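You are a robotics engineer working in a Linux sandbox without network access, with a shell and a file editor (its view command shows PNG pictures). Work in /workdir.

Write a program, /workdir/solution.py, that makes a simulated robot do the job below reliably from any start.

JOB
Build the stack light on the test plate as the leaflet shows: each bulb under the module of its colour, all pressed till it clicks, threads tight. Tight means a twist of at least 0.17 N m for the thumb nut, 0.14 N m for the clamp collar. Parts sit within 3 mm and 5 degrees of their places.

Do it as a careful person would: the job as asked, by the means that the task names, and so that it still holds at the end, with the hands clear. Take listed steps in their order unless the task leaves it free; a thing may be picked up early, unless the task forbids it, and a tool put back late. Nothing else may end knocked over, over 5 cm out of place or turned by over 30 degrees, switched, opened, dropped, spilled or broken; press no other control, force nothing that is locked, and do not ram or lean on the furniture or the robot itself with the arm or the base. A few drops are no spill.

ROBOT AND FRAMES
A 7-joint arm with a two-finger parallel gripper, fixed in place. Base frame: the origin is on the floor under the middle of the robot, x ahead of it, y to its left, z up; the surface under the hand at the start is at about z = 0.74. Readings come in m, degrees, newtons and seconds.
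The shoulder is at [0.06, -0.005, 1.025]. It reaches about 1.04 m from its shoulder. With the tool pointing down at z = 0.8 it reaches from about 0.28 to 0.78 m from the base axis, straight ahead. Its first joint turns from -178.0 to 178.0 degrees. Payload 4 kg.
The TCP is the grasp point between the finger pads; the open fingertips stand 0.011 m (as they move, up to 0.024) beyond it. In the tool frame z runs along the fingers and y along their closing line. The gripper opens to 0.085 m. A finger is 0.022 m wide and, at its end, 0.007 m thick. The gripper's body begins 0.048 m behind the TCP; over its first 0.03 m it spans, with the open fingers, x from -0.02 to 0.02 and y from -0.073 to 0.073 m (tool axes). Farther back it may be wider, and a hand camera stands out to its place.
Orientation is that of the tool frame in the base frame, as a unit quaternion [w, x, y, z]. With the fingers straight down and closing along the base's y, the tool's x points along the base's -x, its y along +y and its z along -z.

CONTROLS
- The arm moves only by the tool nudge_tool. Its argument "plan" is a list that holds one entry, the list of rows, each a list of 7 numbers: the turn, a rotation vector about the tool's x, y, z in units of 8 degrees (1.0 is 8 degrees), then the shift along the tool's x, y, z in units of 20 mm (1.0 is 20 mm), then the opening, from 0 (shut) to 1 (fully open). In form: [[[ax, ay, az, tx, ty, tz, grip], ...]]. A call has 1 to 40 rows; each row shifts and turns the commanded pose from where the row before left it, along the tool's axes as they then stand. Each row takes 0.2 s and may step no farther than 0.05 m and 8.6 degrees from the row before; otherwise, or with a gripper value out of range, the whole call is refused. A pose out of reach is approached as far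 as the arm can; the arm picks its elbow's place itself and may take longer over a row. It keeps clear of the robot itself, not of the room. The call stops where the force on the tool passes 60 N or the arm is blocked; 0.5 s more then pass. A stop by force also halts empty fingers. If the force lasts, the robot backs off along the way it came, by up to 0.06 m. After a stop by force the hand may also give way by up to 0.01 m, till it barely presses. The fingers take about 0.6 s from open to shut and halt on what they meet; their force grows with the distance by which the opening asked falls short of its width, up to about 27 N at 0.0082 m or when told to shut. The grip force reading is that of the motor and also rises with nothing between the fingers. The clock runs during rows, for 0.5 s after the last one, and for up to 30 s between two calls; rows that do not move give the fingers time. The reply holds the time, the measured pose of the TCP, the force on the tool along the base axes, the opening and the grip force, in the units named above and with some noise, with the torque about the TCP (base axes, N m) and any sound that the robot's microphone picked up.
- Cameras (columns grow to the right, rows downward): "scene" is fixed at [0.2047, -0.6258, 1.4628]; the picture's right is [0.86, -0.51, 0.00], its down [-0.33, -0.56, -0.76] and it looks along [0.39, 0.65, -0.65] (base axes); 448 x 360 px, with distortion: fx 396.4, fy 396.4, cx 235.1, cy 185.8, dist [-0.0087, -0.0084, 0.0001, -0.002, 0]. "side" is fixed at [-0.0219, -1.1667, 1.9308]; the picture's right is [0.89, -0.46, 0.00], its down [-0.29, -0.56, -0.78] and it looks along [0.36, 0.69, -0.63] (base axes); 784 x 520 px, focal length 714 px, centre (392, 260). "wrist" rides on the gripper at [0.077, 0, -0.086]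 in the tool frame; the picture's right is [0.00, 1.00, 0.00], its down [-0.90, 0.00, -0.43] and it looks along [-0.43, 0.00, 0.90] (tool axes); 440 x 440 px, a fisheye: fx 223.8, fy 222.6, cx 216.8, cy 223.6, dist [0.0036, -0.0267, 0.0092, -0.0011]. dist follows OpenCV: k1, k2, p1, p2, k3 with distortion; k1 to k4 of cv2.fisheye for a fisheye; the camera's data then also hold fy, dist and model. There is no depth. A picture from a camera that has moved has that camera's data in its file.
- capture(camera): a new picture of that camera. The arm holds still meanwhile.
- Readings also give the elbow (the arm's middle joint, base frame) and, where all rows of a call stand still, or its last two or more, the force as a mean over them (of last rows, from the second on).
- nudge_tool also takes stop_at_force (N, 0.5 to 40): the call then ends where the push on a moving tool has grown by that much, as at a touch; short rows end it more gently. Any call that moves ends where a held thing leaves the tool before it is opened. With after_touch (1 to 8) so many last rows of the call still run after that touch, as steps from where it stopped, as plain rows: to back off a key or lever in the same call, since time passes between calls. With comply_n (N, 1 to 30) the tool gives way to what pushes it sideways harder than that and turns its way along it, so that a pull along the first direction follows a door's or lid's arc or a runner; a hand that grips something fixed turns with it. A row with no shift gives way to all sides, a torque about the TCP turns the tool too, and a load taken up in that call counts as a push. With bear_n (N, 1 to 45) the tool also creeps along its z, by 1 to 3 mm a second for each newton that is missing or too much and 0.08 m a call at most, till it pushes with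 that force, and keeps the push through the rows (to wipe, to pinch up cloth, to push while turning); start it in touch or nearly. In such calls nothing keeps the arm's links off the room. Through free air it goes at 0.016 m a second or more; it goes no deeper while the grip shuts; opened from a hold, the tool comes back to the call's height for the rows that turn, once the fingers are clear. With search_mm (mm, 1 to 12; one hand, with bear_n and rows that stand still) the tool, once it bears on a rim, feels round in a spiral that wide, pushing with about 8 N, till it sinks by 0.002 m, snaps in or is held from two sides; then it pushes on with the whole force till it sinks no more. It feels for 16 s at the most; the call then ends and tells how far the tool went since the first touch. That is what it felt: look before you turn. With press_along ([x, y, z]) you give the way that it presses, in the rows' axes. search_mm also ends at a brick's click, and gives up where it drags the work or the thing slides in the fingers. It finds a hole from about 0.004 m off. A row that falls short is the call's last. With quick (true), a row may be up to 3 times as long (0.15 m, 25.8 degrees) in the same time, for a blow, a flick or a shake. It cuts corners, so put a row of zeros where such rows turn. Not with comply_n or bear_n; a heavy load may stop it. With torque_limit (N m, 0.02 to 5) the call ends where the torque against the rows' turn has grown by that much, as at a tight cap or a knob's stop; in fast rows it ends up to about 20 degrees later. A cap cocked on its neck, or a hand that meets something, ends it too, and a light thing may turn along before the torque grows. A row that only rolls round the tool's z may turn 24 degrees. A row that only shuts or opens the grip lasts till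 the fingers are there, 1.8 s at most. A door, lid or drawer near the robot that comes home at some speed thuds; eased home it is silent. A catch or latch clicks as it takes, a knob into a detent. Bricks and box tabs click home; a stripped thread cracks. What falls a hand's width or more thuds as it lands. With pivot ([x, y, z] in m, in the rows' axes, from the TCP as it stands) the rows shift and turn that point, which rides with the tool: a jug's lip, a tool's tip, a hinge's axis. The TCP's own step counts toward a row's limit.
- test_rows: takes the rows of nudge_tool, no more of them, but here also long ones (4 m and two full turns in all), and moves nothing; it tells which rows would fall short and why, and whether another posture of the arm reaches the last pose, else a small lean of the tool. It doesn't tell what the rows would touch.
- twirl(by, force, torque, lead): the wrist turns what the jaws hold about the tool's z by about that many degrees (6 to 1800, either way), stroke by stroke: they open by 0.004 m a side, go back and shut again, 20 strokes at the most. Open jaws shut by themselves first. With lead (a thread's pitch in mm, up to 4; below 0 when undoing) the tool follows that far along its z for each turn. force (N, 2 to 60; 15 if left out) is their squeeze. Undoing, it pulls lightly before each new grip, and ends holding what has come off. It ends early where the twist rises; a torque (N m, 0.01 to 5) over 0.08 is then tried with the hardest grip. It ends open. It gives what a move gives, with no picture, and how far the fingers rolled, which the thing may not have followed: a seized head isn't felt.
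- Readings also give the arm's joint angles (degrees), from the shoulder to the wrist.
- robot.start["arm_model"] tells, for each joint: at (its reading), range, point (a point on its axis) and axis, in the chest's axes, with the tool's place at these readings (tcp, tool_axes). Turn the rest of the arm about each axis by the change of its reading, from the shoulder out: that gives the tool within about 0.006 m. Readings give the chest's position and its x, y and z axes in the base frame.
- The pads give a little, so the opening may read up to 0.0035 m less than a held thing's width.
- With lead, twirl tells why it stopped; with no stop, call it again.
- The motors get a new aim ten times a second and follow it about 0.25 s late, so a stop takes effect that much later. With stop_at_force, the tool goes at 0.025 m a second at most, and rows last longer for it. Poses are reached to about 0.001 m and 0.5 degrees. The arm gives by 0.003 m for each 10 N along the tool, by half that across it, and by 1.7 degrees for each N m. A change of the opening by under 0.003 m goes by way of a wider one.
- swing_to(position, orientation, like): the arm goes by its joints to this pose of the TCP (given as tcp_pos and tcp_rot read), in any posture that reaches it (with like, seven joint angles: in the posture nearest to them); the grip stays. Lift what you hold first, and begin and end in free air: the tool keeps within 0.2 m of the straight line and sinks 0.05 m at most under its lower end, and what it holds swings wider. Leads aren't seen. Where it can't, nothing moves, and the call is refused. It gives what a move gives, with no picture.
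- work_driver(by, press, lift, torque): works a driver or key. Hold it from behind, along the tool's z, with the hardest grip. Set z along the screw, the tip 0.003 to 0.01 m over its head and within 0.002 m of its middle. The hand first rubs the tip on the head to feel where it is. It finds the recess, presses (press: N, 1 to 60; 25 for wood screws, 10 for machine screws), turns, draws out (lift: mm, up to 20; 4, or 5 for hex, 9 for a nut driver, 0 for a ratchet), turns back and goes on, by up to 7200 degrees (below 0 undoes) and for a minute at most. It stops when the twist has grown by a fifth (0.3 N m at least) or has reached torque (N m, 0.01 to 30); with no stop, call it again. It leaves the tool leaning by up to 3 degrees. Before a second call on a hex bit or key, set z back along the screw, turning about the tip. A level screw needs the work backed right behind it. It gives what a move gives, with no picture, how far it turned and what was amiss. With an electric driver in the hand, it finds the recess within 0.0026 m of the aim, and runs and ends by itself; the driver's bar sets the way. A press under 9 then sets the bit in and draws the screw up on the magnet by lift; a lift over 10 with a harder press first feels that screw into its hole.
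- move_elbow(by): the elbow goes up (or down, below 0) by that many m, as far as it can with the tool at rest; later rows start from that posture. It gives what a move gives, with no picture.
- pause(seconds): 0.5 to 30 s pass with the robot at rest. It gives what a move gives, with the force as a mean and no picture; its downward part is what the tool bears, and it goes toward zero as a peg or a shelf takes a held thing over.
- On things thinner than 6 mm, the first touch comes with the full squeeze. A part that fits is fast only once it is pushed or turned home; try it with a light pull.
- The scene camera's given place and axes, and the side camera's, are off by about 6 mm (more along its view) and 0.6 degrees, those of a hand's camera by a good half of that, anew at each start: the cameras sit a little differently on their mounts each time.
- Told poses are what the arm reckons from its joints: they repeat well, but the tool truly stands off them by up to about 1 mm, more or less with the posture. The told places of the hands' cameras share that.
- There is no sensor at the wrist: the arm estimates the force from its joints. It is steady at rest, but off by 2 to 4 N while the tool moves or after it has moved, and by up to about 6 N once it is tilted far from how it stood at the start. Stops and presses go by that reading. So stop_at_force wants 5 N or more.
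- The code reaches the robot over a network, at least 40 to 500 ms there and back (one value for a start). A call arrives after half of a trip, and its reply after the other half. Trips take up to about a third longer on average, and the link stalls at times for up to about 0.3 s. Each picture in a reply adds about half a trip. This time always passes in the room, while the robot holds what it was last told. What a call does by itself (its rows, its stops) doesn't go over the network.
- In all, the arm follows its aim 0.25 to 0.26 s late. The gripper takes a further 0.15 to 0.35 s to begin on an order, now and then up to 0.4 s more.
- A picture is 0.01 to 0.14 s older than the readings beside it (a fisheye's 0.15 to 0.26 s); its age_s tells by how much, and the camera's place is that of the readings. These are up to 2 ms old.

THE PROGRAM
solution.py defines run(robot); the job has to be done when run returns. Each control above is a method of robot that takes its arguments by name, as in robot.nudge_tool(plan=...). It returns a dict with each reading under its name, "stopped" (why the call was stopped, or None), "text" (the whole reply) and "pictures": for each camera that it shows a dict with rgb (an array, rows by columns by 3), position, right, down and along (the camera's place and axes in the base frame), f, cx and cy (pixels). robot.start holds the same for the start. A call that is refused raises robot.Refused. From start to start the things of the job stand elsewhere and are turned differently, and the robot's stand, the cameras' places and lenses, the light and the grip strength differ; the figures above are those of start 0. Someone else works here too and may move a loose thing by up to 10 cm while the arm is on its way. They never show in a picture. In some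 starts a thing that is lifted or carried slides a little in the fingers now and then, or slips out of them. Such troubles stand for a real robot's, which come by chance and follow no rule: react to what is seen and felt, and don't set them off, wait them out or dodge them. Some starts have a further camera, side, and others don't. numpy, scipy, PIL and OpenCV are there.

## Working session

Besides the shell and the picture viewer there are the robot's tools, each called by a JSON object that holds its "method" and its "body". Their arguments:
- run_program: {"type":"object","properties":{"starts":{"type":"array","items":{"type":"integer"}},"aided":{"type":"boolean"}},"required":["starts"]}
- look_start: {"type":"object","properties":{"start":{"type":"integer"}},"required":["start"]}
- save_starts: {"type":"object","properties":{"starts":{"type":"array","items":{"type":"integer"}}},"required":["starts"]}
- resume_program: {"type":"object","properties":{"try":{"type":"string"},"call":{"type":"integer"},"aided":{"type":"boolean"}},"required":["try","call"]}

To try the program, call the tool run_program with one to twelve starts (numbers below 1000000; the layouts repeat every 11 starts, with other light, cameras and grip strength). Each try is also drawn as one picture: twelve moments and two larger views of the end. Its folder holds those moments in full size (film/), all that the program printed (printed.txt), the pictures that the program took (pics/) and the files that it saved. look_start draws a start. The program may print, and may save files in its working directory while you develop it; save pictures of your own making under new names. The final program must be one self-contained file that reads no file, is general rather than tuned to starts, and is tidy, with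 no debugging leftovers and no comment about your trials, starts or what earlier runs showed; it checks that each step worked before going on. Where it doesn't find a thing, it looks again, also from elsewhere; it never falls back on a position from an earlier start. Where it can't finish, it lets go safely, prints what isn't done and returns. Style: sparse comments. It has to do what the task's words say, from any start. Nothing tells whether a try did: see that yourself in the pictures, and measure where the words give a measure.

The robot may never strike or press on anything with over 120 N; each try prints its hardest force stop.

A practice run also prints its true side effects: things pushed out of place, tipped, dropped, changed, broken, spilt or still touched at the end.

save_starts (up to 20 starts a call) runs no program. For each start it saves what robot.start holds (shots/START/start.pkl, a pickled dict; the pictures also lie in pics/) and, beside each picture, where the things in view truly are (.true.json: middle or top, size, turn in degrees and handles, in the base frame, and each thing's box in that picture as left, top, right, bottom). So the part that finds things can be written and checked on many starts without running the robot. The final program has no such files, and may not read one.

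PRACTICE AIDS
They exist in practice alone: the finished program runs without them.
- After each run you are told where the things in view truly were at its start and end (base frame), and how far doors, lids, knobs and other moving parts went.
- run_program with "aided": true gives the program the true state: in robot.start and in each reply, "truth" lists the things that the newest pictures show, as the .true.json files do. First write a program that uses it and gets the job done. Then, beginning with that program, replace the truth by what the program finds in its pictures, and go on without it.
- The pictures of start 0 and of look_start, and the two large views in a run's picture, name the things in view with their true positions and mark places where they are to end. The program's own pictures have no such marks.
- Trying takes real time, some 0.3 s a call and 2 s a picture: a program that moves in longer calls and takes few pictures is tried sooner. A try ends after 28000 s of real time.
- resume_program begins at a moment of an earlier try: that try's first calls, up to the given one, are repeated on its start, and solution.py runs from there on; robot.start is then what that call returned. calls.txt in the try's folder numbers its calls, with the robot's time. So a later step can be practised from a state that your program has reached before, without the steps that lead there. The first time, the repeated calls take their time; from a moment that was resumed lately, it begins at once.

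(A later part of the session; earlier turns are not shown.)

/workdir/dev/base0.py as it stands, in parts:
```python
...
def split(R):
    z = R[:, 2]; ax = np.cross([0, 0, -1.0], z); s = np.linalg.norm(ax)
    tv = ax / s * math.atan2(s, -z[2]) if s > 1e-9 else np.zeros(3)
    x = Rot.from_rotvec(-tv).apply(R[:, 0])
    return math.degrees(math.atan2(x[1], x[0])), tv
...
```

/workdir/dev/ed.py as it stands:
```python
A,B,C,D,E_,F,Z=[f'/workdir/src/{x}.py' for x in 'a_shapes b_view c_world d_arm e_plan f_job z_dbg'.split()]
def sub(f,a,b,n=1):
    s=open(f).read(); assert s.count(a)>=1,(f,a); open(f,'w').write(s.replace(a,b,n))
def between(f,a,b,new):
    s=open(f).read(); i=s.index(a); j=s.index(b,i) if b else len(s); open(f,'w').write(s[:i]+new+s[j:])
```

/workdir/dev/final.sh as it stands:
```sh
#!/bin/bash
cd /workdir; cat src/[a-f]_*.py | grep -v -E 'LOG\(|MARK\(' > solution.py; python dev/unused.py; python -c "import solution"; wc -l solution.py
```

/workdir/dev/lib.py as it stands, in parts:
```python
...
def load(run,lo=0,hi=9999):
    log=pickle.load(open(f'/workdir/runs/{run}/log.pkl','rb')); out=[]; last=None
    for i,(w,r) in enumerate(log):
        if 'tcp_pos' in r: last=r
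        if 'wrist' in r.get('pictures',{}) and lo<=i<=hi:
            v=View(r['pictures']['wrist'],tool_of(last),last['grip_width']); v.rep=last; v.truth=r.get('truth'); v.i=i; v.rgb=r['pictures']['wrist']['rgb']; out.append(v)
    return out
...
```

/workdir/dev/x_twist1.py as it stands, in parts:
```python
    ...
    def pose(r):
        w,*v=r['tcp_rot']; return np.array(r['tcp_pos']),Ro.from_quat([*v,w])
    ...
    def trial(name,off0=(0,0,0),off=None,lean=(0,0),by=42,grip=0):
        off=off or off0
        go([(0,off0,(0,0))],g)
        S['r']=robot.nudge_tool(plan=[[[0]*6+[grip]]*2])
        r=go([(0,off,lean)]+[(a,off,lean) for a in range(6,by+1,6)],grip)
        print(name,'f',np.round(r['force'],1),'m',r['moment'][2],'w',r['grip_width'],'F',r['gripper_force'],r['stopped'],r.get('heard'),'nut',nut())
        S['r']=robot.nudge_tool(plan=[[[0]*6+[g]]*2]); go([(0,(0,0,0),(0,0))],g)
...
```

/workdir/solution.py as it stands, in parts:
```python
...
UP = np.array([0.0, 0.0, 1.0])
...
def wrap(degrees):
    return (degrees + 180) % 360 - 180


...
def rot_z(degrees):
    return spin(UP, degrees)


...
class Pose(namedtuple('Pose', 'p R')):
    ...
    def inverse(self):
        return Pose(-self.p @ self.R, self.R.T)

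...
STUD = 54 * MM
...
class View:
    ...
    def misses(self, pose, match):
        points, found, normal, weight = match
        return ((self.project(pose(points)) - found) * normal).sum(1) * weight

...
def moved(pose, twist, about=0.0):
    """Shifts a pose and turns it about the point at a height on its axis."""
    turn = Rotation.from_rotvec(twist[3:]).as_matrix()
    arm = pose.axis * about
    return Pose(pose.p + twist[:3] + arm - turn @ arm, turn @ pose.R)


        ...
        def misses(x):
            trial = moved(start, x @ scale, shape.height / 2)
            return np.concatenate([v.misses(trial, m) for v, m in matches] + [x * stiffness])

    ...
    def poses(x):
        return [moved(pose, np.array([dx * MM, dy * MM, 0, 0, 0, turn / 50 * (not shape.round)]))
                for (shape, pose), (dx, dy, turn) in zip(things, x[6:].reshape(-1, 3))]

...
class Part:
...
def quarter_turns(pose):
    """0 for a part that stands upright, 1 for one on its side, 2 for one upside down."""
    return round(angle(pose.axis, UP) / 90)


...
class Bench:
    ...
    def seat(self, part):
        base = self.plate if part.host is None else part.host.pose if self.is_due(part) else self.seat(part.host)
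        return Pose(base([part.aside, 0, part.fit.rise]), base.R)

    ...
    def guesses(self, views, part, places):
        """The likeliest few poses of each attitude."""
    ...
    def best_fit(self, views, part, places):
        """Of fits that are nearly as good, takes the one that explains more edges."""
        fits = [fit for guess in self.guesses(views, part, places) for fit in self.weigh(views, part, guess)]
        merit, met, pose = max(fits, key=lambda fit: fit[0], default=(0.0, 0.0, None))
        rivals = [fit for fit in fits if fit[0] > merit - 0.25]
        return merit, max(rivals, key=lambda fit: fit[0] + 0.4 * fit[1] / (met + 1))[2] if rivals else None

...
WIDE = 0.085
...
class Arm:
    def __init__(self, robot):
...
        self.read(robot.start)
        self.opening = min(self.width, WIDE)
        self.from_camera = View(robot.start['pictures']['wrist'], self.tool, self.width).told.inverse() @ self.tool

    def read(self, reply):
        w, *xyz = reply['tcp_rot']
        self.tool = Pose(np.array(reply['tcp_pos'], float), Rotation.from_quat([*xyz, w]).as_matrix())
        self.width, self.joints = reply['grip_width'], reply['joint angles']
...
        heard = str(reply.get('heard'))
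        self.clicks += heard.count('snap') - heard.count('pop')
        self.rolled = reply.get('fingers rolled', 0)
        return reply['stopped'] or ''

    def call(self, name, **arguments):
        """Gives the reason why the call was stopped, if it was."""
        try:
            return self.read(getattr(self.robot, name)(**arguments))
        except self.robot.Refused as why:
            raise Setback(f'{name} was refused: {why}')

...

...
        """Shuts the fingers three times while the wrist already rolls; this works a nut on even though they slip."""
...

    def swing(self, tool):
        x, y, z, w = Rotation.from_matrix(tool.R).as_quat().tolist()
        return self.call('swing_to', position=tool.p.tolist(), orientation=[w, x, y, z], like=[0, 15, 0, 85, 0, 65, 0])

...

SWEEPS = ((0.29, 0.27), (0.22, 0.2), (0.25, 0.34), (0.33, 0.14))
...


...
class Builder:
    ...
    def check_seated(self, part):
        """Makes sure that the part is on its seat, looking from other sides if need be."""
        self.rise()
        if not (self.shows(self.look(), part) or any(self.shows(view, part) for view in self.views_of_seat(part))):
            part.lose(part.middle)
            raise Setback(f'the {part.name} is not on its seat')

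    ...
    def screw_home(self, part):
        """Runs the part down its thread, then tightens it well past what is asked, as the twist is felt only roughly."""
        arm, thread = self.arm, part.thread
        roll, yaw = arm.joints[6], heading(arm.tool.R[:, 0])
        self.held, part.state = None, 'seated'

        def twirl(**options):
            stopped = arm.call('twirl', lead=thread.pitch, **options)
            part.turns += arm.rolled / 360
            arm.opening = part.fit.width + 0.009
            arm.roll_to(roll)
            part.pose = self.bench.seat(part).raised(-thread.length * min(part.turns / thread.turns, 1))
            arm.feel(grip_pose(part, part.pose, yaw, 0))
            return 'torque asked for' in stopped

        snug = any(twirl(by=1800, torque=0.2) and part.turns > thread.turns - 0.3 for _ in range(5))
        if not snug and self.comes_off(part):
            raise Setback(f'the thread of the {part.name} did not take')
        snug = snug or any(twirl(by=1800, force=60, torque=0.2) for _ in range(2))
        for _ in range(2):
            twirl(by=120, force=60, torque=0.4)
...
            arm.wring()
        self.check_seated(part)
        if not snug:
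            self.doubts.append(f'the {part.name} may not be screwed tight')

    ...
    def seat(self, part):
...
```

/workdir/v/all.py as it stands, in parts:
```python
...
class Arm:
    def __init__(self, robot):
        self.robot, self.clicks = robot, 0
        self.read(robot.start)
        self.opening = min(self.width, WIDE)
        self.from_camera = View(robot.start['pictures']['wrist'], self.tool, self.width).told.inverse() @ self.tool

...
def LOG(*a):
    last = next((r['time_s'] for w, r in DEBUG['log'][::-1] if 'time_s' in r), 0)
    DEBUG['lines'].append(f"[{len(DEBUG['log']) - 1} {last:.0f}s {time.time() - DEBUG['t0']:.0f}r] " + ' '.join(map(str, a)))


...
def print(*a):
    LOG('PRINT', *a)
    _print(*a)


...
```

```bash
cd /workdir; python - <<'EOF'
exec(open('dev/ed.py').read())
sub(D,"self.robot, self.clicks = robot, 0","self.robot, self.clicks, self.strength = robot, 0, 0.0")
sub(D,"""        heard = str(reply.get('heard'))
""","""        self.strength = max(self.strength, reply['gripper_force'])
        heard = str(reply.get('heard'))
""")
sub(D,"""    def swing(self, tool):""","""    def wring(self):
        \"\"\"Shuts the fingers three times while the wrist already rolls; this works a nut on even though they slip.\"\"\"
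        apart = float(self.opening / WIDE)
        stroke = [(15, 0)] * 6 + [(0, apart)] + [(-22.5, apart)] * 4
        self.call('nudge_tool', plan=[[[0, 0, roll / 8, 0, 0, 0, grip] for roll, grip in stroke * 3]])

    def swing(self, tool):""")
sub(F,"""            twirl(by=120, force=60, torque=0.4)
        self.check_seated(part)
""","""            twirl(by=120, force=60, torque=0.4)
        slips_at = PAD_FRICTION * arm.strength * part.fit.width / 2
        for _ in range(math.ceil((TWIST - slips_at) / TWIST_PER_WRING)):
            arm.wring()
        LOG('  wrung', arm.strength, round(slips_at, 2), (arm.tool.p - part.pose.p).round(4))
        self.check_seated(part)
""")
sub(F,"""SWEEPS = ((0.29, 0.27), (0.22, 0.2), (0.25, 0.34), (0.33, 0.14))
""","""SWEEPS = ((0.29, 0.27), (0.22, 0.2), (0.25, 0.34), (0.33, 0.14))
PAD_FRICTION = 0.7
TWIST, TWIST_PER_WRING = 0.33, 0.015
""")
EOF
python - <<'EOF'
import pickle,glob
for d in sorted(glob.glob('/workdir/runs/024*'))[:12:3]:
    log=pickle.load(open(d+'/log.pkl','rb')); tw=next(i for i,(w,r) in enumerate(log) if w.startswith('twirl'))
    f=[r['gripper_force'] for w,r in log[:tw] if r.get('gripper_force',0)>3]
    print(d[-3:],max(f),sorted(f)[len(f)//2],max(r.get('gripper_force',0) for w,r in log))
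EOF
cat > dev/unused.py <<'EOF'
import ast,sys,re,collections
s=open('/workdir/solution.py').read(); t=ast.parse(s)
loads=collections.Counter()
for n in ast.walk(t):
    if isinstance(n,ast.Name) and isinstance(n.ctx,ast.Load): loads[n.id]+=1
    if isinstance(n,ast.Attribute) and isinstance(n.ctx,ast.Load): loads[n.attr]+=1
for n in ast.walk(t):
    if isinstance(n,(ast.FunctionDef,ast.ClassDef)) and not loads[n.name] and not n.name.startswith('__'): print('unused def',n.name)
    if isinstance(n,ast.Attribute) and isinstance(n.ctx,ast.Store) and not loads[n.attr]: print('unused attr',n.attr)
    if isinstance(n,(ast.Import,ast.ImportFrom)):
        for a in n.names:
            if not loads[a.asname or a.name]: print('unused import',a.name)
    if isinstance(n,ast.FunctionDef):
        L={m.id for m in ast.walk(n) if isinstance(m,ast.Name) and isinstance(m.ctx,ast.Load)}
        for m in ast.walk(n):
            if isinstance(m,ast.Name) and isinstance(m.ctx,ast.Store) and m.id not in L and m.id!='_': print('unused local',n.name,m.id)
            if isinstance(m,ast.arg) and m.arg not in L and m.arg!='self': print('unused arg',n.name,m.arg)
for n in t.body:
    if isinstance(n,ast.Assign):
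        for m in ast.walk(n):
            if isinstance(m,ast.Name) and isinstance(m.ctx,ast.Store) and not loads[m.id]: print('unused global',m.id)
import builtins
defined={m.id for m in ast.walk(t) if isinstance(m,ast.Name) and isinstance(m.ctx,ast.Store)}|{m.arg for m in ast.walk(t) if isinstance(m,ast.arg)}|{m.name for m in ast.walk(t) if isinstance(m,(ast.FunctionDef,ast.ClassDef,ast.ExceptHandler))}|{a.asname or a.name for m in ast.walk(t) if isinstance(m,(ast.Import,ast.ImportFrom)) for a in m.names}|set(dir(builtins))
print('undefined',{m.id for m in ast.walk(t) if isinstance(m,ast.Name)}-defined)
EOF
sed -i 's/python -m pyflakes solution.py;/python dev\/unused.py;/' dev/final.sh; dev/final.sh; awk 'length>125 {print FILENAME": "FNR": "$0}' solution.py; grep -n -i -E "truth|debug|pickle|open\(|trial|start [0-9]" solution.py
```

```text
100 35.1 34.7 35.7
103 26.3 25.9 26.8
106 26.1 25.8 26.3
109 28.2 27.9 28.5
unused def run
unused arg lines eye
unused arg edges eye
unused local best_fit pose
undefined set()
1851 solution.py
solution.py: 363:                  (0.079, 0, -0.098, 0.026), (0.055, 0, -0.115, 0.015), *[(0.057, y, -0.15, 0.027) for y in (-0.025, 0, 0.025)]])
solution.py: 762:         self.parts = [foot, Part('nut', aside=-STUD), Part('nut', aside=STUD), pole, Part('collar', pole), Part('housing', pole)]
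solution.py: 982:         return [pose for turns, count in enumerate((5, 12, 4)) for pose in [p for p in poses if quarter_turns(p) == turns][:count]]
solution.py: 1247:             cost = abs(tilt) / 12 + abs(wrap(yaw - ahead)) / 120 + 10 * abs(pose.axis @ across) + lift / 0.005 + abs(slide) / 0.0015
solution.py: 1299:         tools = [Pose(seat.p, rot_z(turn) @ seat.R) @ hold.inverse() for turn in range(0, 360, 15 if part.shape.round else 180)]
solution.py: 1378:             return np.linalg.norm(point - start.p) / (np.linalg.norm(point - start.p) + np.linalg.norm(point - goal.p) + 1e-9)
575:            trial = moved(start, x @ scale, shape.height / 2)
576:            return np.concatenate([v.misses(trial, m) for v, m in matches] + [x * stiffness])
624:        trial = poses(x)
627:        return np.concatenate([view.misses(trial[i], m) for view, i, m in matches] + [x * 0.1])
```

```bash
cd /workdir; python - <<'EOF'
exec(open('dev/ed.py').read())
f=next(x for x in (A,B) if '(0.079, 0, -0.098, 0.026), (0.055' in open(x).read())
sub(f,"(0.055, 0, -0.115, 0.015), *[(0.057","(0.055, 0, -0.115, 0.015),\n                 *[(0.057")
sub(C,"""        self.parts = [foot, Part('nut', aside=-STUD), Part('nut', aside=STUD), pole, Part('collar', pole), Part('housing', pole)]
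""","""        nuts = [Part('nut', aside=aside) for aside in (-STUD, STUD)]
        self.parts = [foot, *nuts, pole, Part('collar', pole), Part('housing', pole)]
""")
sub(C,"""        return [pose for turns, count in enumerate((5, 12, 4)) for pose in [p for p in poses if quarter_turns(p) == turns][:count]]
""","""        return [pose for turns, count in enumerate((5, 12, 4))
                for pose in [p for p in poses if quarter_turns(p) == turns][:count]]
""")
sub(C,"merit, met, pose = max(fits,","merit, met, _ = max(fits,")
sub(E_,"""            cost = abs(tilt) / 12 + abs(wrap(yaw - ahead)) / 120 + 10 * abs(pose.axis @ across) + lift / 0.005 + abs(slide) / 0.0015
            yield cost, yaw, tilt, UP * lift + along * slide
""","""            cost = abs(tilt) / 12 + abs(wrap(yaw - ahead)) / 120 + 10 * abs(pose.axis @ across)
            yield cost + lift / 0.005 + abs(slide) / 0.0015, yaw, tilt, UP * lift + along * slide
""")
sub(E_,"""        tools = [Pose(seat.p, rot_z(turn) @ seat.R) @ hold.inverse() for turn in range(0, 360, 15 if part.shape.round else 180)]
""","""        turns = range(0, 360, 15 if part.shape.round else 180)
        tools = [Pose(seat.p, rot_z(turn) @ seat.R) @ hold.inverse() for turn in turns]
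""")
sub(E_,"""            return np.linalg.norm(point - start.p) / (np.linalg.norm(point - start.p) + np.linalg.norm(point - goal.p) + 1e-9)
""","""            behind, ahead = np.linalg.norm(point - start.p), np.linalg.norm(point - goal.p)
            return behind / (behind + ahead + 1e-9)
""")
sub(B,"""            trial = moved(start, x @ scale, shape.height / 2)
            return np.concatenate([v.misses(trial, m)""","""            guess = moved(start, x @ scale, shape.height / 2)
            return np.concatenate([v.misses(guess, m)""")
sub(B,"        trial = poses(x)\n","        guesses = poses(x)\n")
sub(B,"view.misses(trial[i], m)","view.misses(guesses[i], m)")
EOF
dev/final.sh; awk 'length>122 {print FNR": "length}' solution.py; cp solution.py v/sol_034.py; rm -rf v/src034; cp -r src v/src034
```

```text
unused def run
unused arg lines eye
unused arg edges eye
undefined set()
1856 solution.py
271: 123
298: 123
408: 125
477: 124
850: 124
1243: 123
1555: 124
1599: 124
1689: 123
```

{"method": "run_program", "body": {"starts": [121,122,123,124,125,126,127,128,129,130,131,133]}}

```text
start 121: the program ran to its end; ended at 1070 s after 342 calls; force stops 0; side effects: none; picture: runs/034_start121/film.png
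truly, at the start (base frame, m): tower foot middle [0.705, -0.152, 0.756], turned -178.0 degrees; thumb nut middle [0.408, -0.264, 0.747], turned 65.0 degrees; thumb nut middle [0.676, -0.063, 0.747], turned 4.0 degrees; tower pole middle [0.598, -0.28, 0.781], turned -90.0 degrees; clamp collar middle [0.361, -0.119, 0.747], turned -130.0 degrees; terminal housing middle [0.41, 0.116, 0.761], turned -143.0 degrees; led bulb middle [0.486, 0.068, 0.755], turned 5.0 degrees; light module middle [0.521, 0.225, 0.761], turned -83.0 degrees; led bulb middle [0.719, -0.305, 0.755], turned 50.0 degrees; light module middle [0.688, 0.379, 0.761], turned 61.0 degrees; led bulb middle [0.507, -0.063, 0.755], turned -126.0 degrees; light module middle [0.726, 0.288, 0.761], turned 160.0 degrees; led bulb middle [0.433, -0.195, 0.755], turned 63.0 degrees; light module middle [0.504, 0.358, 0.761], turned -150.0 degrees; buzzer middle [0.655, 0.09, 0.756], turned 78.0 degrees; top cap middle [0.76, 0.206, 0.749], turned 167.0 degrees
truly, at the end (base frame, m): tower foot middle [0.559, 0.07, 0.764], turned -90.0 degrees; thumb nut middle [0.558, 0.016, 0.761], turned 84.0 degrees; thumb nut middle [0.558, 0.124, 0.761], turned -4.0 degrees; tower pole middle [0.559, 0.07, 0.791], turned -60.0 degrees; clamp collar middle [0.559, 0.07, 0.778], turned -99.0 degrees; terminal housing middle [0.559, 0.07, 0.835], turned -158.0 degrees; led bulb middle [0.559, 0.07, 0.862], turned -25.0 degrees; light module middle [0.559, 0.07, 0.871], turned -97.0 degrees; led bulb middle [0.559, 0.07, 0.898], turned 80.0 degrees; light module middle [0.559, 0.07, 0.907], turned 31.0 degrees; led bulb middle [0.559, 0.07, 0.934], turned -112.0 degrees; light module middle [0.559, 0.07, 0.943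], turned 145.0 degrees; led bulb middle [0.558, 0.07, 0.971], turned 93.0 degrees; light module middle [0.558, 0.07, 0.98], turned 180.0 degrees; buzzer middle [0.558, 0.07, 1.011], turned 82.0 degrees; top cap middle [0.558, 0.07, 1.03], turned 159.0 degrees
the cap slid in the fingers; trying again
the stack light is built

start 122: the program ran to its end; ended at 1431 s after 419 calls; force stops 0; side effects: none; picture: runs/034_start122/film.png
truly, at the start (base frame, m): tower foot middle [0.684, -0.121, 0.756], turned 98.0 degrees; thumb nut middle [0.55, -0.019, 0.747], turned 63.0 degrees; thumb nut middle [0.44, 0.07, 0.747], turned -96.0 degrees; tower pole middle [0.598, -0.23, 0.781], turned -90.0 degrees; clamp collar middle [0.525, -0.206, 0.747], turned -8.0 degrees; terminal housing middle [0.525, 0.38, 0.761], turned 84.0 degrees; led bulb middle [0.668, -0.011, 0.747], turned 90.0 degrees; light module middle [0.423, 0.407, 0.761], turned -61.0 degrees; led bulb middle [0.371, -0.138, 0.755], turned -142.0 degrees; light module middle [0.684, 0.235, 0.761], turned -118.0 degrees; led bulb middle [0.671, 0.009, 0.755], turned -144.0 degrees; light module middle [0.442, -0.023, 0.761], turned 138.0 degrees; led bulb middle [0.75, 0.07, 0.755], turned 56.0 degrees; light module middle [0.454, 0.221, 0.761], turned 100.0 degrees; buzzer middle [0.766, 0.321, 0.756], turned 24.0 degrees; top cap middle [0.666, 0.142, 0.749], turned -178.0 degrees
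truly, at the end (base frame, m): tower foot middle [0.558, 0.12, 0.764], turned 89.0 degrees; thumb nut middle [0.558, 0.174, 0.761], turned 48.0 degrees; thumb nut middle [0.558, 0.066, 0.761], turned -125.0 degrees; tower pole middle [0.558, 0.12, 0.791], turned -53.0 degrees; clamp collar middle [0.558, 0.12, 0.778], turned 37.0 degrees; terminal housing middle [0.558, 0.12, 0.835], turned 54.0 degrees; led bulb middle [0.558, 0.12, 0.862], turned 131.0 degrees; light module middle [0.558, 0.12, 0.871], turned -91.0 degrees; led bulb middle [0.558, 0.12, 0.898], turned -116.0 degrees; light module middle [0.558, 0.12, 0.907], turned -118.0 degrees; led bulb middle [0.558, 0.12, 0.934], turned -129.0 degrees; light module middle [0.558, 0.12, 0.943], turned 153.0 degrees; led bulb middle [0.558, 0.12, 0.971], turned 40.0 degrees; light module middle [0.558, 0.12, 0.98], turned 86.0 degrees; buzzer middle [0.558, 0.12, 1.011], turned 8.0 degrees; top cap middle [0.558, 0.12, 1.03], turned -178.0 degrees
the amber module slid in the fingers; trying again
the amber module slid in the fingers; trying again
the stack light is built

start 123: the program ran to its end; ended at 1251 s after 372 calls; force stops 0; side effects: none; picture: runs/034_start123/film.png
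truly, at the start (base frame, m): tower foot middle [0.772, 0.048, 0.756], turned -99.0 degrees; thumb nut middle [0.521, 0.001, 0.747], turned -80.0 degrees; thumb nut middle [0.767, -0.077, 0.747], turned 138.0 degrees; tower pole middle [0.698, -0.28, 0.781], turned -90.0 degrees; clamp collar middle [0.74, -0.186, 0.747], turned 91.0 degrees; terminal housing middle [0.722, 0.283, 0.761], turned 55.0 degrees; led bulb middle [0.536, -0.118, 0.755], turned -124.0 degrees; light module middle [0.71, 0.191, 0.761], turned -3.0 degrees; led bulb middle [0.61, -0.167, 0.755], turned 131.0 degrees; light module middle [0.708, 0.398, 0.761], turned 86.0 degrees; led bulb middle [0.605, -0.038, 0.755], turned 79.0 degrees; light module middle [0.802, 0.257, 0.761], turned -90.0 degrees; led bulb middle [0.856, -0.141, 0.755], turned -11.0 degrees; light module middle [0.543, 0.312, 0.761], turned 41.0 degrees; buzzer middle [0.624, 0.261, 0.756], turned -89.0 degrees; top cap middle [0.496, 0.097, 0.749], turned 5.0 degrees
truly, at the end (base frame, m): tower foot middle [0.659, 0.07, 0.764], turned -90.0 degrees; thumb nut middle [0.658, 0.016, 0.761], turned -105.0 degrees; thumb nut middle [0.658, 0.124, 0.761], turned 133.0 degrees; tower pole middle [0.659, 0.07, 0.791], turned -60.0 degrees; clamp collar middle [0.659, 0.07, 0.778], turned 97.0 degrees; terminal housing middle [0.659, 0.07, 0.835], turned 40.0 degrees; led bulb middle [0.659, 0.07, 0.862], turned -108.0 degrees; light module middle [0.659, 0.07, 0.871], turned -17.0 degrees; led bulb middle [0.659, 0.07, 0.898], turned 161.0 degrees; light module middle [0.659, 0.07, 0.907], turned 56.0 degrees; led bulb middle [0.659, 0.07, 0.934], turned 124.0 degrees; light module middle [0.659, 0.07, 0.943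], turned -104.0 degrees; led bulb middle [0.659, 0.07, 0.971], turned 5.0 degrees; light module middle [0.659, 0.07, 0.98], turned 11.0 degrees; buzzer middle [0.659, 0.069, 1.011], turned -104.0 degrees; top cap middle [0.659, 0.069, 1.03], turned 5.0 degrees
the stack light is built

start 124: the program ran to its end; ended at 1322 s after 433 calls; force stops 0; side effects: none; picture: runs/034_start124/film.png
truly, at the start (base frame, m): tower foot middle [0.718, -0.112, 0.756], turned -99.0 degrees; thumb nut middle [0.576, -0.209, 0.747], turned -77.0 degrees; thumb nut middle [0.758, -0.294, 0.747], turned -91.0 degrees; tower pole middle [0.648, -0.43, 0.781], turned -90.0 degrees; clamp collar middle [0.548, -0.383, 0.747], turned -13.0 degrees; terminal housing middle [0.478, -0.051, 0.761], turned -141.0 degrees; led bulb middle [0.595, -0.395, 0.755], turned 8.0 degrees; light module middle [0.608, 0.25, 0.761], turned 170.0 degrees; led bulb middle [0.583, -0.259, 0.755], turned 33.0 degrees; light module middle [0.811, 0.137, 0.761], turned -18.0 degrees; led bulb middle [0.525, -0.133, 0.755], turned -63.0 degrees; light module middle [0.483, 0.212, 0.761], turned -50.0 degrees; led bulb middle [0.699, -0.223, 0.755], turned -33.0 degrees; light module middle [0.705, 0.063, 0.761], turned 178.0 degrees; buzzer middle [0.72, 0.152, 0.756], turned -110.0 degrees; top cap middle [0.551, 0.095, 0.749], turned -93.0 degrees
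truly, at the end (base frame, m): tower foot middle [0.609, -0.079, 0.764], turned -90.0 degrees; thumb nut middle [0.608, -0.134, 0.761], turned -90.0 degrees; thumb nut middle [0.608, -0.026, 0.761], turned -103.0 degrees; tower pole middle [0.609, -0.079, 0.791], turned -60.0 degrees; clamp collar middle [0.609, -0.079, 0.778], turned 19.0 degrees; terminal housing middle [0.609, -0.079, 0.835], turned -141.0 degrees; led bulb middle [0.609, -0.079, 0.862], turned 38.0 degrees; light module middle [0.609, -0.079, 0.871], turned 140.0 degrees; led bulb middle [0.609, -0.079, 0.898], turned 47.0 degrees; light module middle [0.609, -0.079, 0.907], turned -26.0 degrees; led bulb middle [0.609, -0.079, 0.934], turned -34.0 degrees; light module middle [0.609, -0.079, 0.943], turned 74.0 degrees; led bulb middle [0.609, -0.079, 0.971], turned -18.0 degrees; light module middle [0.609, -0.079, 0.98], turned 163.0 degrees; buzzer middle [0.609, -0.079, 1.011], turned -133.0 degrees; top cap middle [0.609, -0.079, 1.03], turned -108.0 degrees
the amber module slipped out of the fingers; trying again
the amber module slipped out of the fingers; trying again
the stack light is built

start 125: the program ran to its end; ended at 1506 s after 425 calls; force stops 0; side effects: none; picture: runs/034_start125/film.png
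truly, at the start (base frame, m): tower foot middle [0.377, 0.05, 0.756], turned -96.0 degrees; thumb nut middle [0.601, 0.202, 0.747], turned 60.0 degrees; thumb nut middle [0.465, -0.079, 0.747], turned -1.0 degrees; tower pole middle [0.598, -0.33, 0.781], turned -90.0 degrees; clamp collar middle [0.454, -0.243, 0.747], turned 112.0 degrees; terminal housing middle [0.837, 0.315, 0.761], turned -147.0 degrees; led bulb middle [0.446, -0.337, 0.755], turned -173.0 degrees; light module middle [0.543, 0.295, 0.761], turned 59.0 degrees; led bulb middle [0.377, -0.13, 0.755], turned 12.0 degrees; light module middle [0.342, 0.235, 0.761], turned 174.0 degrees; led bulb middle [0.544, -0.262, 0.755], turned -45.0 degrees; light module middle [0.459, 0.17, 0.761], turned -126.0 degrees; led bulb middle [0.617, -0.377, 0.755], turned 107.0 degrees; light module middle [0.67, 0.212, 0.761], turned 44.0 degrees; buzzer middle [0.679, 0.042, 0.756], turned 176.0 degrees; top cap middle [0.748, 0.303, 0.749], turned -86.0 degrees
truly, at the end (base frame, m): tower foot middle [0.558, 0.02, 0.764], turned -90.0 degrees; thumb nut middle [0.558, -0.034, 0.761], turned 9.0 degrees; thumb nut middle [0.558, 0.074, 0.761], turned -1.0 degrees; tower pole middle [0.558, 0.02, 0.791], turned -60.0 degrees; clamp collar middle [0.558, 0.02, 0.778], turned 132.0 degrees; terminal housing middle [0.558, 0.02, 0.835], turned 94.0 degrees; led bulb middle [0.558, 0.02, 0.862], turned -128.0 degrees; light module middle [0.558, 0.02, 0.871], turned 30.0 degrees; led bulb middle [0.558, 0.02, 0.898], turned 42.0 degrees; light module middle [0.558, 0.02, 0.907], turned 129.0 degrees; led bulb middle [0.558, 0.02, 0.934], turned -11.0 degrees; light module middle [0.558, 0.02, 0.943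], turned -155.0 degrees; led bulb middle [0.558, 0.02, 0.971], turned 172.0 degrees; light module middle [0.558, 0.02, 0.98], turned 29.0 degrees; buzzer middle [0.558, 0.02, 1.011], turned -153.0 degrees; top cap middle [0.558, 0.02, 1.03], turned -101.0 degrees
the housing slipped out of the fingers; trying again
the housing slipped out of the fingers; trying again
the blue module has been moved; trying again
the red bulb slid in the fingers; trying again
the stack light is built

start 126: the program ran to its end; ended at 1090 s after 326 calls; force stops 0; side effects: none; picture: runs/034_start126/film.png
truly, at the start (base frame, m): tower foot middle [0.697, -0.054, 0.756], turned 134.0 degrees; thumb nut middle [0.428, 0.261, 0.747], turned 71.0 degrees; thumb nut middle [0.408, 0.085, 0.747], turned -50.0 degrees; tower pole middle [0.598, -0.18, 0.781], turned -90.0 degrees; clamp collar middle [0.522, -0.204, 0.747], turned 171.0 degrees; terminal housing middle [0.515, 0.362, 0.761], turned 44.0 degrees; led bulb middle [0.713, 0.134, 0.755], turned 146.0 degrees; light module middle [0.537, 0.52, 0.761], turned -80.0 degrees; led bulb middle [0.659, 0.367, 0.755], turned 47.0 degrees; light module middle [0.323, 0.27, 0.761], turned -165.0 degrees; led bulb middle [0.346, 0.001, 0.755], turned -26.0 degrees; light module middle [0.425, 0.403, 0.761], turned -47.0 degrees; led bulb middle [0.433, -0.109, 0.755], turned 116.0 degrees; light module middle [0.318, 0.424, 0.761], turned 67.0 degrees; buzzer middle [0.657, 0.216, 0.756], turned 40.0 degrees; top cap middle [0.723, 0.347, 0.749], turned -109.0 degrees
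truly, at the end (base frame, m): tower foot middle [0.559, 0.169, 0.764], turned 90.0 degrees; thumb nut middle [0.558, 0.224, 0.761], turned 29.0 degrees; thumb nut middle [0.558, 0.116, 0.761], turned -80.0 degrees; tower pole middle [0.559, 0.169, 0.791], turned -45.0 degrees; clamp collar middle [0.559, 0.169, 0.778], turned -142.0 degrees; terminal housing middle [0.559, 0.169, 0.835], turned 28.0 degrees; led bulb middle [0.559, 0.169, 0.862], turned 161.0 degrees; light module middle [0.559, 0.169, 0.871], turned -110.0 degrees; led bulb middle [0.559, 0.169, 0.898], turned 32.0 degrees; light module middle [0.559, 0.169, 0.907], turned 164.0 degrees; led bulb middle [0.559, 0.169, 0.934], turned -12.0 degrees; light module middle [0.559, 0.169, 0.943], turned -78.0 degrees; led bulb middle [0.559, 0.169, 0.971], turned 146.0 degrees; light module middle [0.559, 0.169, 0.98], turned 23.0 degrees; buzzer middle [0.559, 0.169, 1.011], turned 40.0 degrees; top cap middle [0.559, 0.169, 1.03], turned -124.0 degrees
the stack light is built

start 127: the program ran to its end; ended at 1133 s after 351 calls; force stops 0; side effects: none; picture: runs/034_start127/film.png
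truly, at the start (base frame, m): tower foot middle [0.799, 0.261, 0.756], turned 31.0 degrees; thumb nut middle [0.731, 0.15, 0.747], turned -25.0 degrees; thumb nut middle [0.516, -0.105, 0.747], turned -73.0 degrees; tower pole middle [0.598, -0.18, 0.781], turned -90.0 degrees; clamp collar middle [0.561, 0.001, 0.747], turned 35.0 degrees; terminal housing middle [0.48, 0.039, 0.761], turned 107.0 degrees; led bulb middle [0.667, 0.044, 0.755], turned -163.0 degrees; light module middle [0.409, 0.404, 0.761], turned -57.0 degrees; led bulb middle [0.628, -0.107, 0.755], turned -32.0 degrees; light module middle [0.732, 0.369, 0.761], turned 130.0 degrees; led bulb middle [0.68, -0.023, 0.755], turned 118.0 degrees; light module middle [0.568, 0.316, 0.761], turned 99.0 degrees; led bulb middle [0.444, 0.274, 0.755], turned -22.0 degrees; light module middle [0.569, 0.465, 0.761], turned 114.0 degrees; buzzer middle [0.413, 0.188, 0.756], turned -113.0 degrees; top cap middle [0.629, 0.186, 0.749], turned 32.0 degrees
truly, at the end (base frame, m): tower foot middle [0.559, 0.169, 0.764], turned 90.0 degrees; thumb nut middle [0.558, 0.224, 0.761], turned -45.0 degrees; thumb nut middle [0.558, 0.116, 0.761], turned -71.0 degrees; tower pole middle [0.559, 0.169, 0.791], turned -60.0 degrees; clamp collar middle [0.559, 0.169, 0.778], turned 50.0 degrees; terminal housing middle [0.559, 0.169, 0.835], turned 122.0 degrees; led bulb middle [0.559, 0.169, 0.862], turned -148.0 degrees; light module middle [0.559, 0.169, 0.871], turned -86.0 degrees; led bulb middle [0.559, 0.169, 0.898], turned -2.0 degrees; light module middle [0.559, 0.169, 0.907], turned 115.0 degrees; led bulb middle [0.559, 0.169, 0.934], turned 133.0 degrees; light module middle [0.559, 0.169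, 0.943], turned 84.0 degrees; led bulb middle [0.559, 0.169, 0.971], turned -37.0 degrees; light module middle [0.559, 0.169, 0.98], turned 84.0 degrees; buzzer middle [0.558, 0.169, 1.011], turned -129.0 degrees; top cap middle [0.558, 0.169, 1.03], turned -37.0 degrees
the cap slid in the fingers; trying again
the stack light is built

start 128: the program ran to its end; ended at 1322 s after 383 calls; force stops 0; side effects: none; picture: runs/034_start128/film.png
truly, at the start (base frame, m): tower foot middle [0.737, 0.274, 0.756], turned 102.0 degrees; thumb nut middle [0.375, 0.085, 0.747], turned -12.0 degrees; thumb nut middle [0.686, 0.049, 0.747], turned 167.0 degrees; tower pole middle [0.598, -0.23, 0.781], turned -90.0 degrees; clamp collar middle [0.45, -0.064, 0.747], turned 12.0 degrees; terminal housing middle [0.479, 0.16, 0.761], turned 2.0 degrees; led bulb middle [0.535, -0.119, 0.755], turned -142.0 degrees; light module middle [0.552, 0.272, 0.761], turned -33.0 degrees; led bulb middle [0.507, -0.029, 0.755], turned 53.0 degrees; light module middle [0.427, 0.271, 0.761], turned 47.0 degrees; led bulb middle [0.473, -0.115, 0.755], turned 175.0 degrees; light module middle [0.598, 0.46, 0.761], turned 176.0 degrees; led bulb middle [0.42, 0.017, 0.755], turned 178.0 degrees; light module middle [0.394, 0.358, 0.761], turned 40.0 degrees; buzzer middle [0.673, 0.118, 0.756], turned -68.0 degrees; top cap middle [0.753, 0.412, 0.749], turned -118.0 degrees
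truly, at the end (base frame, m): tower foot middle [0.558, 0.12, 0.764], turned 89.0 degrees; thumb nut middle [0.558, 0.174, 0.761], turned -43.0 degrees; thumb nut middle [0.558, 0.066, 0.761], turned 155.0 degrees; tower pole middle [0.558, 0.12, 0.791], turned -60.0 degrees; clamp collar middle [0.558, 0.12, 0.778], turned -26.0 degrees; terminal housing middle [0.558, 0.12, 0.835], turned 2.0 degrees; led bulb middle [0.558, 0.12, 0.862], turned -112.0 degrees; light module middle [0.558, 0.12, 0.871], turned -45.0 degrees; led bulb middle [0.558, 0.12, 0.898], turned 67.0 degrees; light module middle [0.558, 0.12, 0.907], turned 19.0 degrees; led bulb middle [0.558, 0.12, 0.934], turned -155.0 degrees; light module middle [0.558, 0.12, 0.943], turned 146.0 degrees; led bulb middle [0.558, 0.12, 0.971], turned -167.0 degrees; light module middle [0.558, 0.12, 0.98], turned 2.0 degrees; buzzer middle [0.558, 0.12, 1.011], turned -68.0 degrees; top cap middle [0.558, 0.12, 1.03], turned -133.0 degrees
the collar has been moved; trying again
the blue module slid in the fingers; trying again
the red module slipped out of the fingers; trying again
the stack light is built

start 129: the program ran to its end; ended at 1401 s after 378 calls; force stops 0; side effects: none; picture: runs/034_start129/film.png
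truly, at the start (base frame, m): tower foot middle [0.667, 0.07, 0.756], turned 19.0 degrees; thumb nut middle [0.373, -0.377, 0.747], turned -58.0 degrees; thumb nut middle [0.628, -0.228, 0.747], turned 0.0 degrees; tower pole middle [0.598, -0.48, 0.781], turned -90.0 degrees; clamp collar middle [0.681, -0.377, 0.747], turned -29.0 degrees; terminal housing middle [0.431, -0.21, 0.761], turned 124.0 degrees; led bulb middle [0.64, -0.175, 0.755], turned 109.0 degrees; light module middle [0.504, 0.162, 0.761], turned -33.0 degrees; led bulb middle [0.721, -0.199, 0.755], turned 2.0 degrees; light module middle [0.72, -0.131, 0.761], turned 98.0 degrees; led bulb middle [0.666, -0.098, 0.755], turned 102.0 degrees; light module middle [0.682, -0.033, 0.761], turned -84.0 degrees; led bulb middle [0.744, -0.298, 0.755], turned -33.0 degrees; light module middle [0.602, 0.191, 0.761], turned 144.0 degrees; buzzer middle [0.483, 0.045, 0.756], turned -125.0 degrees; top cap middle [0.791, 0.118, 0.749], turned 91.0 degrees
truly, at the end (base frame, m): tower foot middle [0.559, -0.129, 0.764], turned -90.0 degrees; thumb nut middle [0.558, -0.076, 0.761], turned -43.0 degrees; thumb nut middle [0.558, -0.184, 0.761], turned 29.0 degrees; tower pole middle [0.559, -0.129, 0.791], turned -60.0 degrees; clamp collar middle [0.559, -0.129, 0.778], turned -10.0 degrees; terminal housing middle [0.559, -0.129, 0.835], turned 140.0 degrees; led bulb middle [0.559, -0.129, 0.862], turned 109.0 degrees; light module middle [0.559, -0.129, 0.871], turned -60.0 degrees; led bulb middle [0.559, -0.129, 0.898], turned 1.0 degrees; light module middle [0.559, -0.129, 0.907], turned 98.0 degrees; led bulb middle [0.559, -0.129, 0.934], turned 102.0 degrees; light module middle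 [0.559, -0.129, 0.943], turned -95.0 degrees; led bulb middle [0.559, -0.129, 0.971], turned -18.0 degrees; light module middle [0.559, -0.129, 0.98], turned 113.0 degrees; buzzer middle [0.559, -0.129, 1.011], turned -144.0 degrees; top cap middle [0.559, -0.129, 1.03], turned 62.0 degrees
the foot slipped out of the fingers; trying again
the stack light is built

start 130: the program ran to its end; ended at 1219 s after 377 calls; force stops 0; side effects: none; picture: runs/034_start130/film.png
truly, at the start (base frame, m): tower foot middle [0.667, 0.137, 0.756], turned -98.0 degrees; thumb nut middle [0.676, 0.036, 0.747], turned 81.0 degrees; thumb nut middle [0.507, -0.005, 0.747], turned 40.0 degrees; tower pole middle [0.598, -0.18, 0.781], turned -90.0 degrees; clamp collar middle [0.677, -0.104, 0.747], turned -162.0 degrees; terminal housing middle [0.488, 0.521, 0.761], turned 126.0 degrees; led bulb middle [0.735, 0.162, 0.755], turned 56.0 degrees; light module middle [0.656, 0.458, 0.761], turned -68.0 degrees; led bulb middle [0.748, -0.044, 0.755], turned 62.0 degrees; light module middle [0.638, 0.36, 0.761], turned -163.0 degrees; led bulb middle [0.756, 0.003, 0.755], turned 153.0 degrees; light module middle [0.427, 0.382, 0.761], turned 163.0 degrees; led bulb middle [0.697, 0.269, 0.755], turned -117.0 degrees; light module middle [0.374, 0.223, 0.761], turned 29.0 degrees; buzzer middle [0.445, 0.125, 0.756], turned -178.0 degrees; top cap middle [0.783, 0.351, 0.749], turned 103.0 degrees
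truly, at the end (base frame, m): tower foot middle [0.559, 0.17, 0.764], turned -90.0 degrees; thumb nut middle [0.558, 0.116, 0.761], turned 64.0 degrees; thumb nut middle [0.558, 0.224, 0.761], turned 38.0 degrees; tower pole middle [0.559, 0.17, 0.791], turned -6.0 degrees; clamp collar middle [0.559, 0.17, 0.778], turned -132.0 degrees; terminal housing middle [0.559, 0.17, 0.835], turned 95.0 degrees; led bulb middle [0.559, 0.17, 0.862], turned 55.0 degrees; light module middle [0.559, 0.17, 0.871], turned -83.0 degrees; led bulb middle [0.559, 0.17, 0.898], turned 122.0 degrees; light module middle [0.559, 0.17, 0.907], turned -178.0 degrees; led bulb middle [0.559, 0.17, 0.934], turned -148.0 degrees; light module middle [0.559, 0.17, 0.943], turned 132.0 degrees; led bulb middle [0.559, 0.17, 0.971], turned -117.0 degrees; light module middle [0.559, 0.17, 0.98], turned 14.0 degrees; buzzer middle [0.559, 0.17, 1.011], turned -148.0 degrees; top cap middle [0.559, 0.17, 1.03], turned 103.0 degrees
the pole slipped out of the fingers; trying again
the stack light is built

start 131: the program ran to its end; ended at 1189 s after 343 calls; force stops 0; side effects: none; picture: runs/034_start131/film.png
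truly, at the start (base frame, m): tower foot middle [0.751, 0.035, 0.756], turned 32.0 degrees; thumb nut middle [0.501, 0.179, 0.747], turned 84.0 degrees; thumb nut middle [0.575, -0.035, 0.747], turned -142.0 degrees; tower pole middle [0.648, -0.18, 0.781], turned -90.0 degrees; clamp collar middle [0.435, -0.041, 0.747], turned 170.0 degrees; terminal housing middle [0.735, 0.243, 0.761], turned -76.0 degrees; led bulb middle [0.766, 0.15, 0.755], turned 91.0 degrees; light module middle [0.485, 0.293, 0.761], turned -37.0 degrees; led bulb middle [0.679, 0.184, 0.755], turned -27.0 degrees; light module middle [0.631, 0.485, 0.761], turned 163.0 degrees; led bulb middle [0.48, -0.174, 0.755], turned -123.0 degrees; light module middle [0.631, 0.329, 0.761], turned 66.0 degrees; led bulb middle [0.623, 0.078, 0.755], turned 92.0 degrees; light module middle [0.531, 0.486, 0.761], turned 75.0 degrees; buzzer middle [0.838, 0.26, 0.756], turned 0.0 degrees; top cap middle [0.718, 0.425, 0.749], turned -41.0 degrees
truly, at the end (base frame, m): tower foot middle [0.607, 0.17, 0.764], turned 90.0 degrees; thumb nut middle [0.608, 0.116, 0.761], turned 17.0 degrees; thumb nut middle [0.608, 0.224, 0.761], turned -139.0 degrees; tower pole middle [0.607, 0.17, 0.791], turned -60.0 degrees; clamp collar middle [0.607, 0.17, 0.778], turned -159.0 degrees; terminal housing middle [0.607, 0.17, 0.835], turned -76.0 degrees; led bulb middle [0.607, 0.17, 0.862], turned 91.0 degrees; light module middle [0.607, 0.17, 0.871], turned -52.0 degrees; led bulb middle [0.607, 0.17, 0.898], turned -26.0 degrees; light module middle [0.607, 0.17, 0.907], turned 133.0 degrees; led bulb middle [0.607, 0.17, 0.934], turned -78.0 degrees; light module middle [0.607, 0.17, 0.943],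 turned 51.0 degrees; led bulb middle [0.607, 0.17, 0.971], turned -163.0 degrees; light module middle [0.607, 0.17, 0.98], turned 44.0 degrees; buzzer middle [0.607, 0.17, 1.011], turned 15.0 degrees; top cap middle [0.607, 0.17, 1.03], turned -57.0 degrees
the nut has been moved; trying again
the stack light is built

start 133: the program ran to its end; ended at 1159 s after 371 calls; force stops 0; side effects: none; picture: runs/034_start133/film.png
truly, at the start (base frame, m): tower foot middle [0.683, -0.121, 0.756], turned 98.0 degrees; thumb nut middle [0.55, -0.019, 0.747], turned 63.0 degrees; thumb nut middle [0.44, 0.07, 0.747], turned -96.0 degrees; tower pole middle [0.598, -0.23, 0.781], turned -90.0 degrees; clamp collar middle [0.525, -0.206, 0.747], turned -8.0 degrees; terminal housing middle [0.525, 0.38, 0.761], turned 84.0 degrees; led bulb middle [0.668, -0.012, 0.747], turned 90.0 degrees; light module middle [0.423, 0.407, 0.761], turned -61.0 degrees; led bulb middle [0.371, -0.138, 0.755], turned -142.0 degrees; light module middle [0.685, 0.235, 0.761], turned -118.0 degrees; led bulb middle [0.671, 0.009, 0.755], turned -144.0 degrees; light module middle [0.442, -0.023, 0.761], turned 138.0 degrees; led bulb middle [0.75, 0.07, 0.755], turned 56.0 degrees; light module middle [0.454, 0.221, 0.761], turned 100.0 degrees; buzzer middle [0.766, 0.32, 0.756], turned 24.0 degrees; top cap middle [0.666, 0.141, 0.749], turned -178.0 degrees
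truly, at the end (base frame, m): tower foot middle [0.559, 0.12, 0.764], turned 90.0 degrees; thumb nut middle [0.558, 0.174, 0.761], turned 52.0 degrees; thumb nut middle [0.558, 0.066, 0.761], turned -126.0 degrees; tower pole middle [0.559, 0.12, 0.791], turned -60.0 degrees; clamp collar middle [0.559, 0.12, 0.778], turned 23.0 degrees; terminal housing middle [0.559, 0.12, 0.835], turned 54.0 degrees; led bulb middle [0.559, 0.12, 0.862], turned -137.0 degrees; light module middle [0.559, 0.12, 0.871], turned -92.0 degrees; led bulb middle [0.559, 0.12, 0.898], turned -97.0 degrees; light module middle [0.559, 0.12, 0.907], turned -118.0 degrees; led bulb middle [0.559, 0.12, 0.934], turned -129.0 degrees; light module middle [0.559, 0.12, 0.943], turned 152.0 degrees; led bulb middle [0.559, 0.12, 0.971], turned 21.0 degrees; light module middle [0.559, 0.12, 0.98], turned 85.0 degrees; buzzer middle [0.559, 0.12, 1.011], turned 9.0 degrees; top cap middle [0.559, 0.12, 1.03], turned -178.0 degrees
the stack light is built
```

```bash
cd /workdir; ls runs/034_start130 runs/034_start130/film; ls runs/034_start130/pics | head -5; ls runs/034_start130/pics | wc -l; cat runs/034_start130/pics/$(ls runs/034_start130/pics | grep json | tail -1) | head -c 700; echo; sed -n 28,125p runs/034_start130/calls.txt | awk '{printf "%s:%s ", $1, substr($4,1,5)}'
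```

```text
runs/034_start130:
calls.txt
film
film.png
pics
printed.txt
solution.py

runs/034_start130/film:
00_0s.png
01_20s.png
02_47s.png
03_87s.png
04_107s.png
05_284s.png
06_343s.png
07_552s.png
08_687s.png
09_867s.png
10_1081s.png
11_1219s.png
000_scene.json
000_scene.png
000_side.json
000_side.png
000_wrist.json
234
{"position": [0.3793, 0.1694, 1.1609], "right": [0.2433, -0.9699, 0.0014], "down": [-0.9329, -0.2336, 0.2742], "along": [-0.2656, -0.068, -0.9617], "f": 223.8, "cx": 216.8, "cy": 223.6, "fy": 222.6, "dist": [0.0036, -0.0267, 0.0092, -0.0011], "model": "fisheye", "age_s": 0.221}
28:nudge 29:captu 30:nudge 31:captu 32:nudge 33:captu 34:nudge 35:nudge 36:captu 37:nudge 38:nudge 39:nudge 40:nudge 41:captu 42:nudge 43:captu 44:nudge 45:captu 46:nudge 47:nudge 48:captu 49:nudge 50:nudge 51:captu 52:nudge 53:nudge 54:twirl 55:nudge 56:nudge 57:twirl 58:nudge 59:nudge 60:twirl 61:nudge 62:nudge 63:twirl 64:nudge 65:nudge 66:twirl 67:nudge 68:nudge 69:nudge 70:captu 71:nudge 72:captu 73:nudge 74:captu 75:nudge 76:captu 77:nudge 78:nudge 79:captu 80:nudge 81:nudge 82:twirl 83:nudge 84:nudge 85:twirl 86:nudge 87:nudge 88:twirl 89:nudge 90:nudge 91:twirl 92:nudge 93:nudge 94:twirl 95:nudge 96:nudge 97:nudge 98:captu 99:move_ 100:nudge 101:captu 102:nudge 103:captu 104:nudge 105:nudge 106:captu 107:nudge 108:nudge 109:nudge 110:pause 111:nudge 112:nudge 113:captu 114:nudge 115:captu 116:nudge 117:captu 118:move_ 119:nudge 120:captu 121:nudge 122:captu 123:nudge 124:captu 125:nudge 
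```

```bash
cd /workdir; ls runs/034_start130/pics | grep wrist.json | tr '\n' ' ' | cut -c1-400; cat > dev/w4.py <<'EOF'
import json,glob,math,numpy as np,sys
wrap=lambda d:(d+180)%360-180
# start: (nut yaws at start, at end, collar start, end)
T={121:([65,4],[84,-4],-130,-99),122:([63,-96],[48,-125],-8,37),123:([-80,138],[-105,133],91,97),124:([-77,-91],[-90,-103],-13,19),
125:([60,-1],[9,-1],112,132),126:([71,-50],[29,-80],171,-142),127:([-25,-73],[-45,-71],35,50),128:([-12,167],[-43,155],12,-26),
129:([-58,0],[-43,29],-29,-10),130:([81,40],[64,38],-162,-132),131:([84,-142],[17,-139],170,-159),133:([63,-96],[52,-126],-8,23)}
N={121:[(.408,-.264),(.676,-.063)],122:[(.55,-.019),(.44,.07)],123:[(.521,.001),(.767,-.077)],124:[(.576,-.209),(.758,-.294)],125:[(.601,.202),(.465,-.079)],126:[(.428,.261),(.408,.085)],
127:[(.731,.15),(.516,-.105)],128:[(.375,.085),(.686,.049)],129:[(.373,-.377),(.628,-.228)],130:[(.676,.036),(.507,-.005)],131:[(.501,.179),(.575,-.035)],133:[(.55,-.019),(.44,.07)]}
for s,(a,b,c0,c1) in T.items():
    d=f'runs/034_start{s}'; calls=[l.split() for l in open(d+'/calls.txt')]; calls=[(int(c[0]),float(c[1]),c[3]) for c in calls if c[0].isdigit()]
    caps=[c[0] for c in calls if c[2]=='capture']; pics=sorted(glob.glob(d+'/pics/*_wrist.json'))[1:]
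    assert len(caps)==len(pics),(len(caps),len(pics))
    def cam(i):
        j=json.load(open(pics[caps.index(i)])); r,al,dn=map(np.array,(j['right'],j['along'],j['down']))
        x,z=-0.9*dn-0.43*al,-0.43*dn+0.9*al
        return math.degrees(math.atan2(r[1],r[0])),np.array(j['position'])-0.077*x+0.086*z
    tw=[c[0] for c in calls if c[2]=='twirl']; out=[]
    firsts=[t for k,t in enumerate(tw) if k==0 or t-tw[k-1]>4]; lasts=[t for k,t in enumerate(tw) if k==len(tw)-1 or tw[k+1]-t>4]
    for k,(t,e) in enumerate(zip(firsts,lasts)):
        hold,gate=[i for i in caps if i<t][-2:]; (y0,p),(y1,_)=cam(hold),cam(gate); wr=next(i for i in caps if i>e)-e-4
        if k<2:
            dist=[np.linalg.norm(p[:2]-n) for n in N[s]]; i=int(np.argmin(dist))
            out.append(f"nut {wrap(a[i]+y1-y0-b[i]):.0f}{'?' if min(dist)>.01 else ''} w{wr} @{e+2+wr}")
        else: out.append(f"collar {wrap(c0+y1-y0-c1):.0f} w{wr}")
    print(s,out)
EOF
echo; python dev/w4.py; python - <<'EOF'
import cv2,glob,numpy as np
ims=[]
for d in sorted(glob.glob('/workdir/runs/034*')):
    im=cv2.imread(sorted(glob.glob(d+'/film/*'))[-1]); h,w=im.shape[:2]
    im=cv2.resize(im,(448,360)); cv2.putText(im,d[-3:],(4,20),0,.7,(255,255,255),2); ims.append(im[20:320,60:420] if 0 else im)
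cv2.imwrite('/workdir/v/a.png',np.vstack([np.hstack(ims[i:i+4]) for i in (0,4,8)]))
EOF
```

```text
000_wrist.json 004_wrist.json 007_wrist.json 009_wrist.json 012_wrist.json 014_wrist.json 017_wrist.json 019_wrist.json 022_wrist.json 024_wrist.json 027_wrist.json 031_wrist.json 035_wrist.json 038_wrist.json 040_wrist.json 043_wrist.json 046_wrist.json 053_wrist.json 055_wrist.json 058_wrist.json 061_wrist.json 065_wrist.json 089_wrist.json 091_wrist.json 093_wrist.json 095_wrist.json 098_wrist.

121 ['nut 26 w3 @72', 'nut 23 w3 @104', 'collar -1 w0']
122 ['nut 29 w9 @79', 'nut 30 w9 @117', 'collar -0 w0']
123 ['nut 25 w5 @74', 'nut 55? w5 @128', 'collar 24 w0']
124 ['nut 28 w0 @72', 'nut 43? w0 @121', 'collar -2 w0']
125 ['nut 21 w10 @79', 'nut 15 w10 @118', 'collar 10 w3']
126 ['nut 30 w4 @74', 'nut 27 w4 @106', 'collar -3 w0']
127 ['nut 28 w3 @74', 'nut 35 w3 @105', 'collar -0 w0']
128 ['nut 27 w10 @78', 'nut 31 w10 @117', 'collar 8 w2']
129 ['nut 16 w10 @101', 'nut 30 w10 @141', 'collar 11 w3']
130 ['nut 32 w0 @68', 'nut 32 w0 @96', 'collar -0 w0']
131 ['nut 52? w7 @84', 'nut 27 w7 @120', 'collar -1 w0']
133 ['nut 30 w2 @72', 'nut 26 w2 @103', 'collar -1 w0']
```

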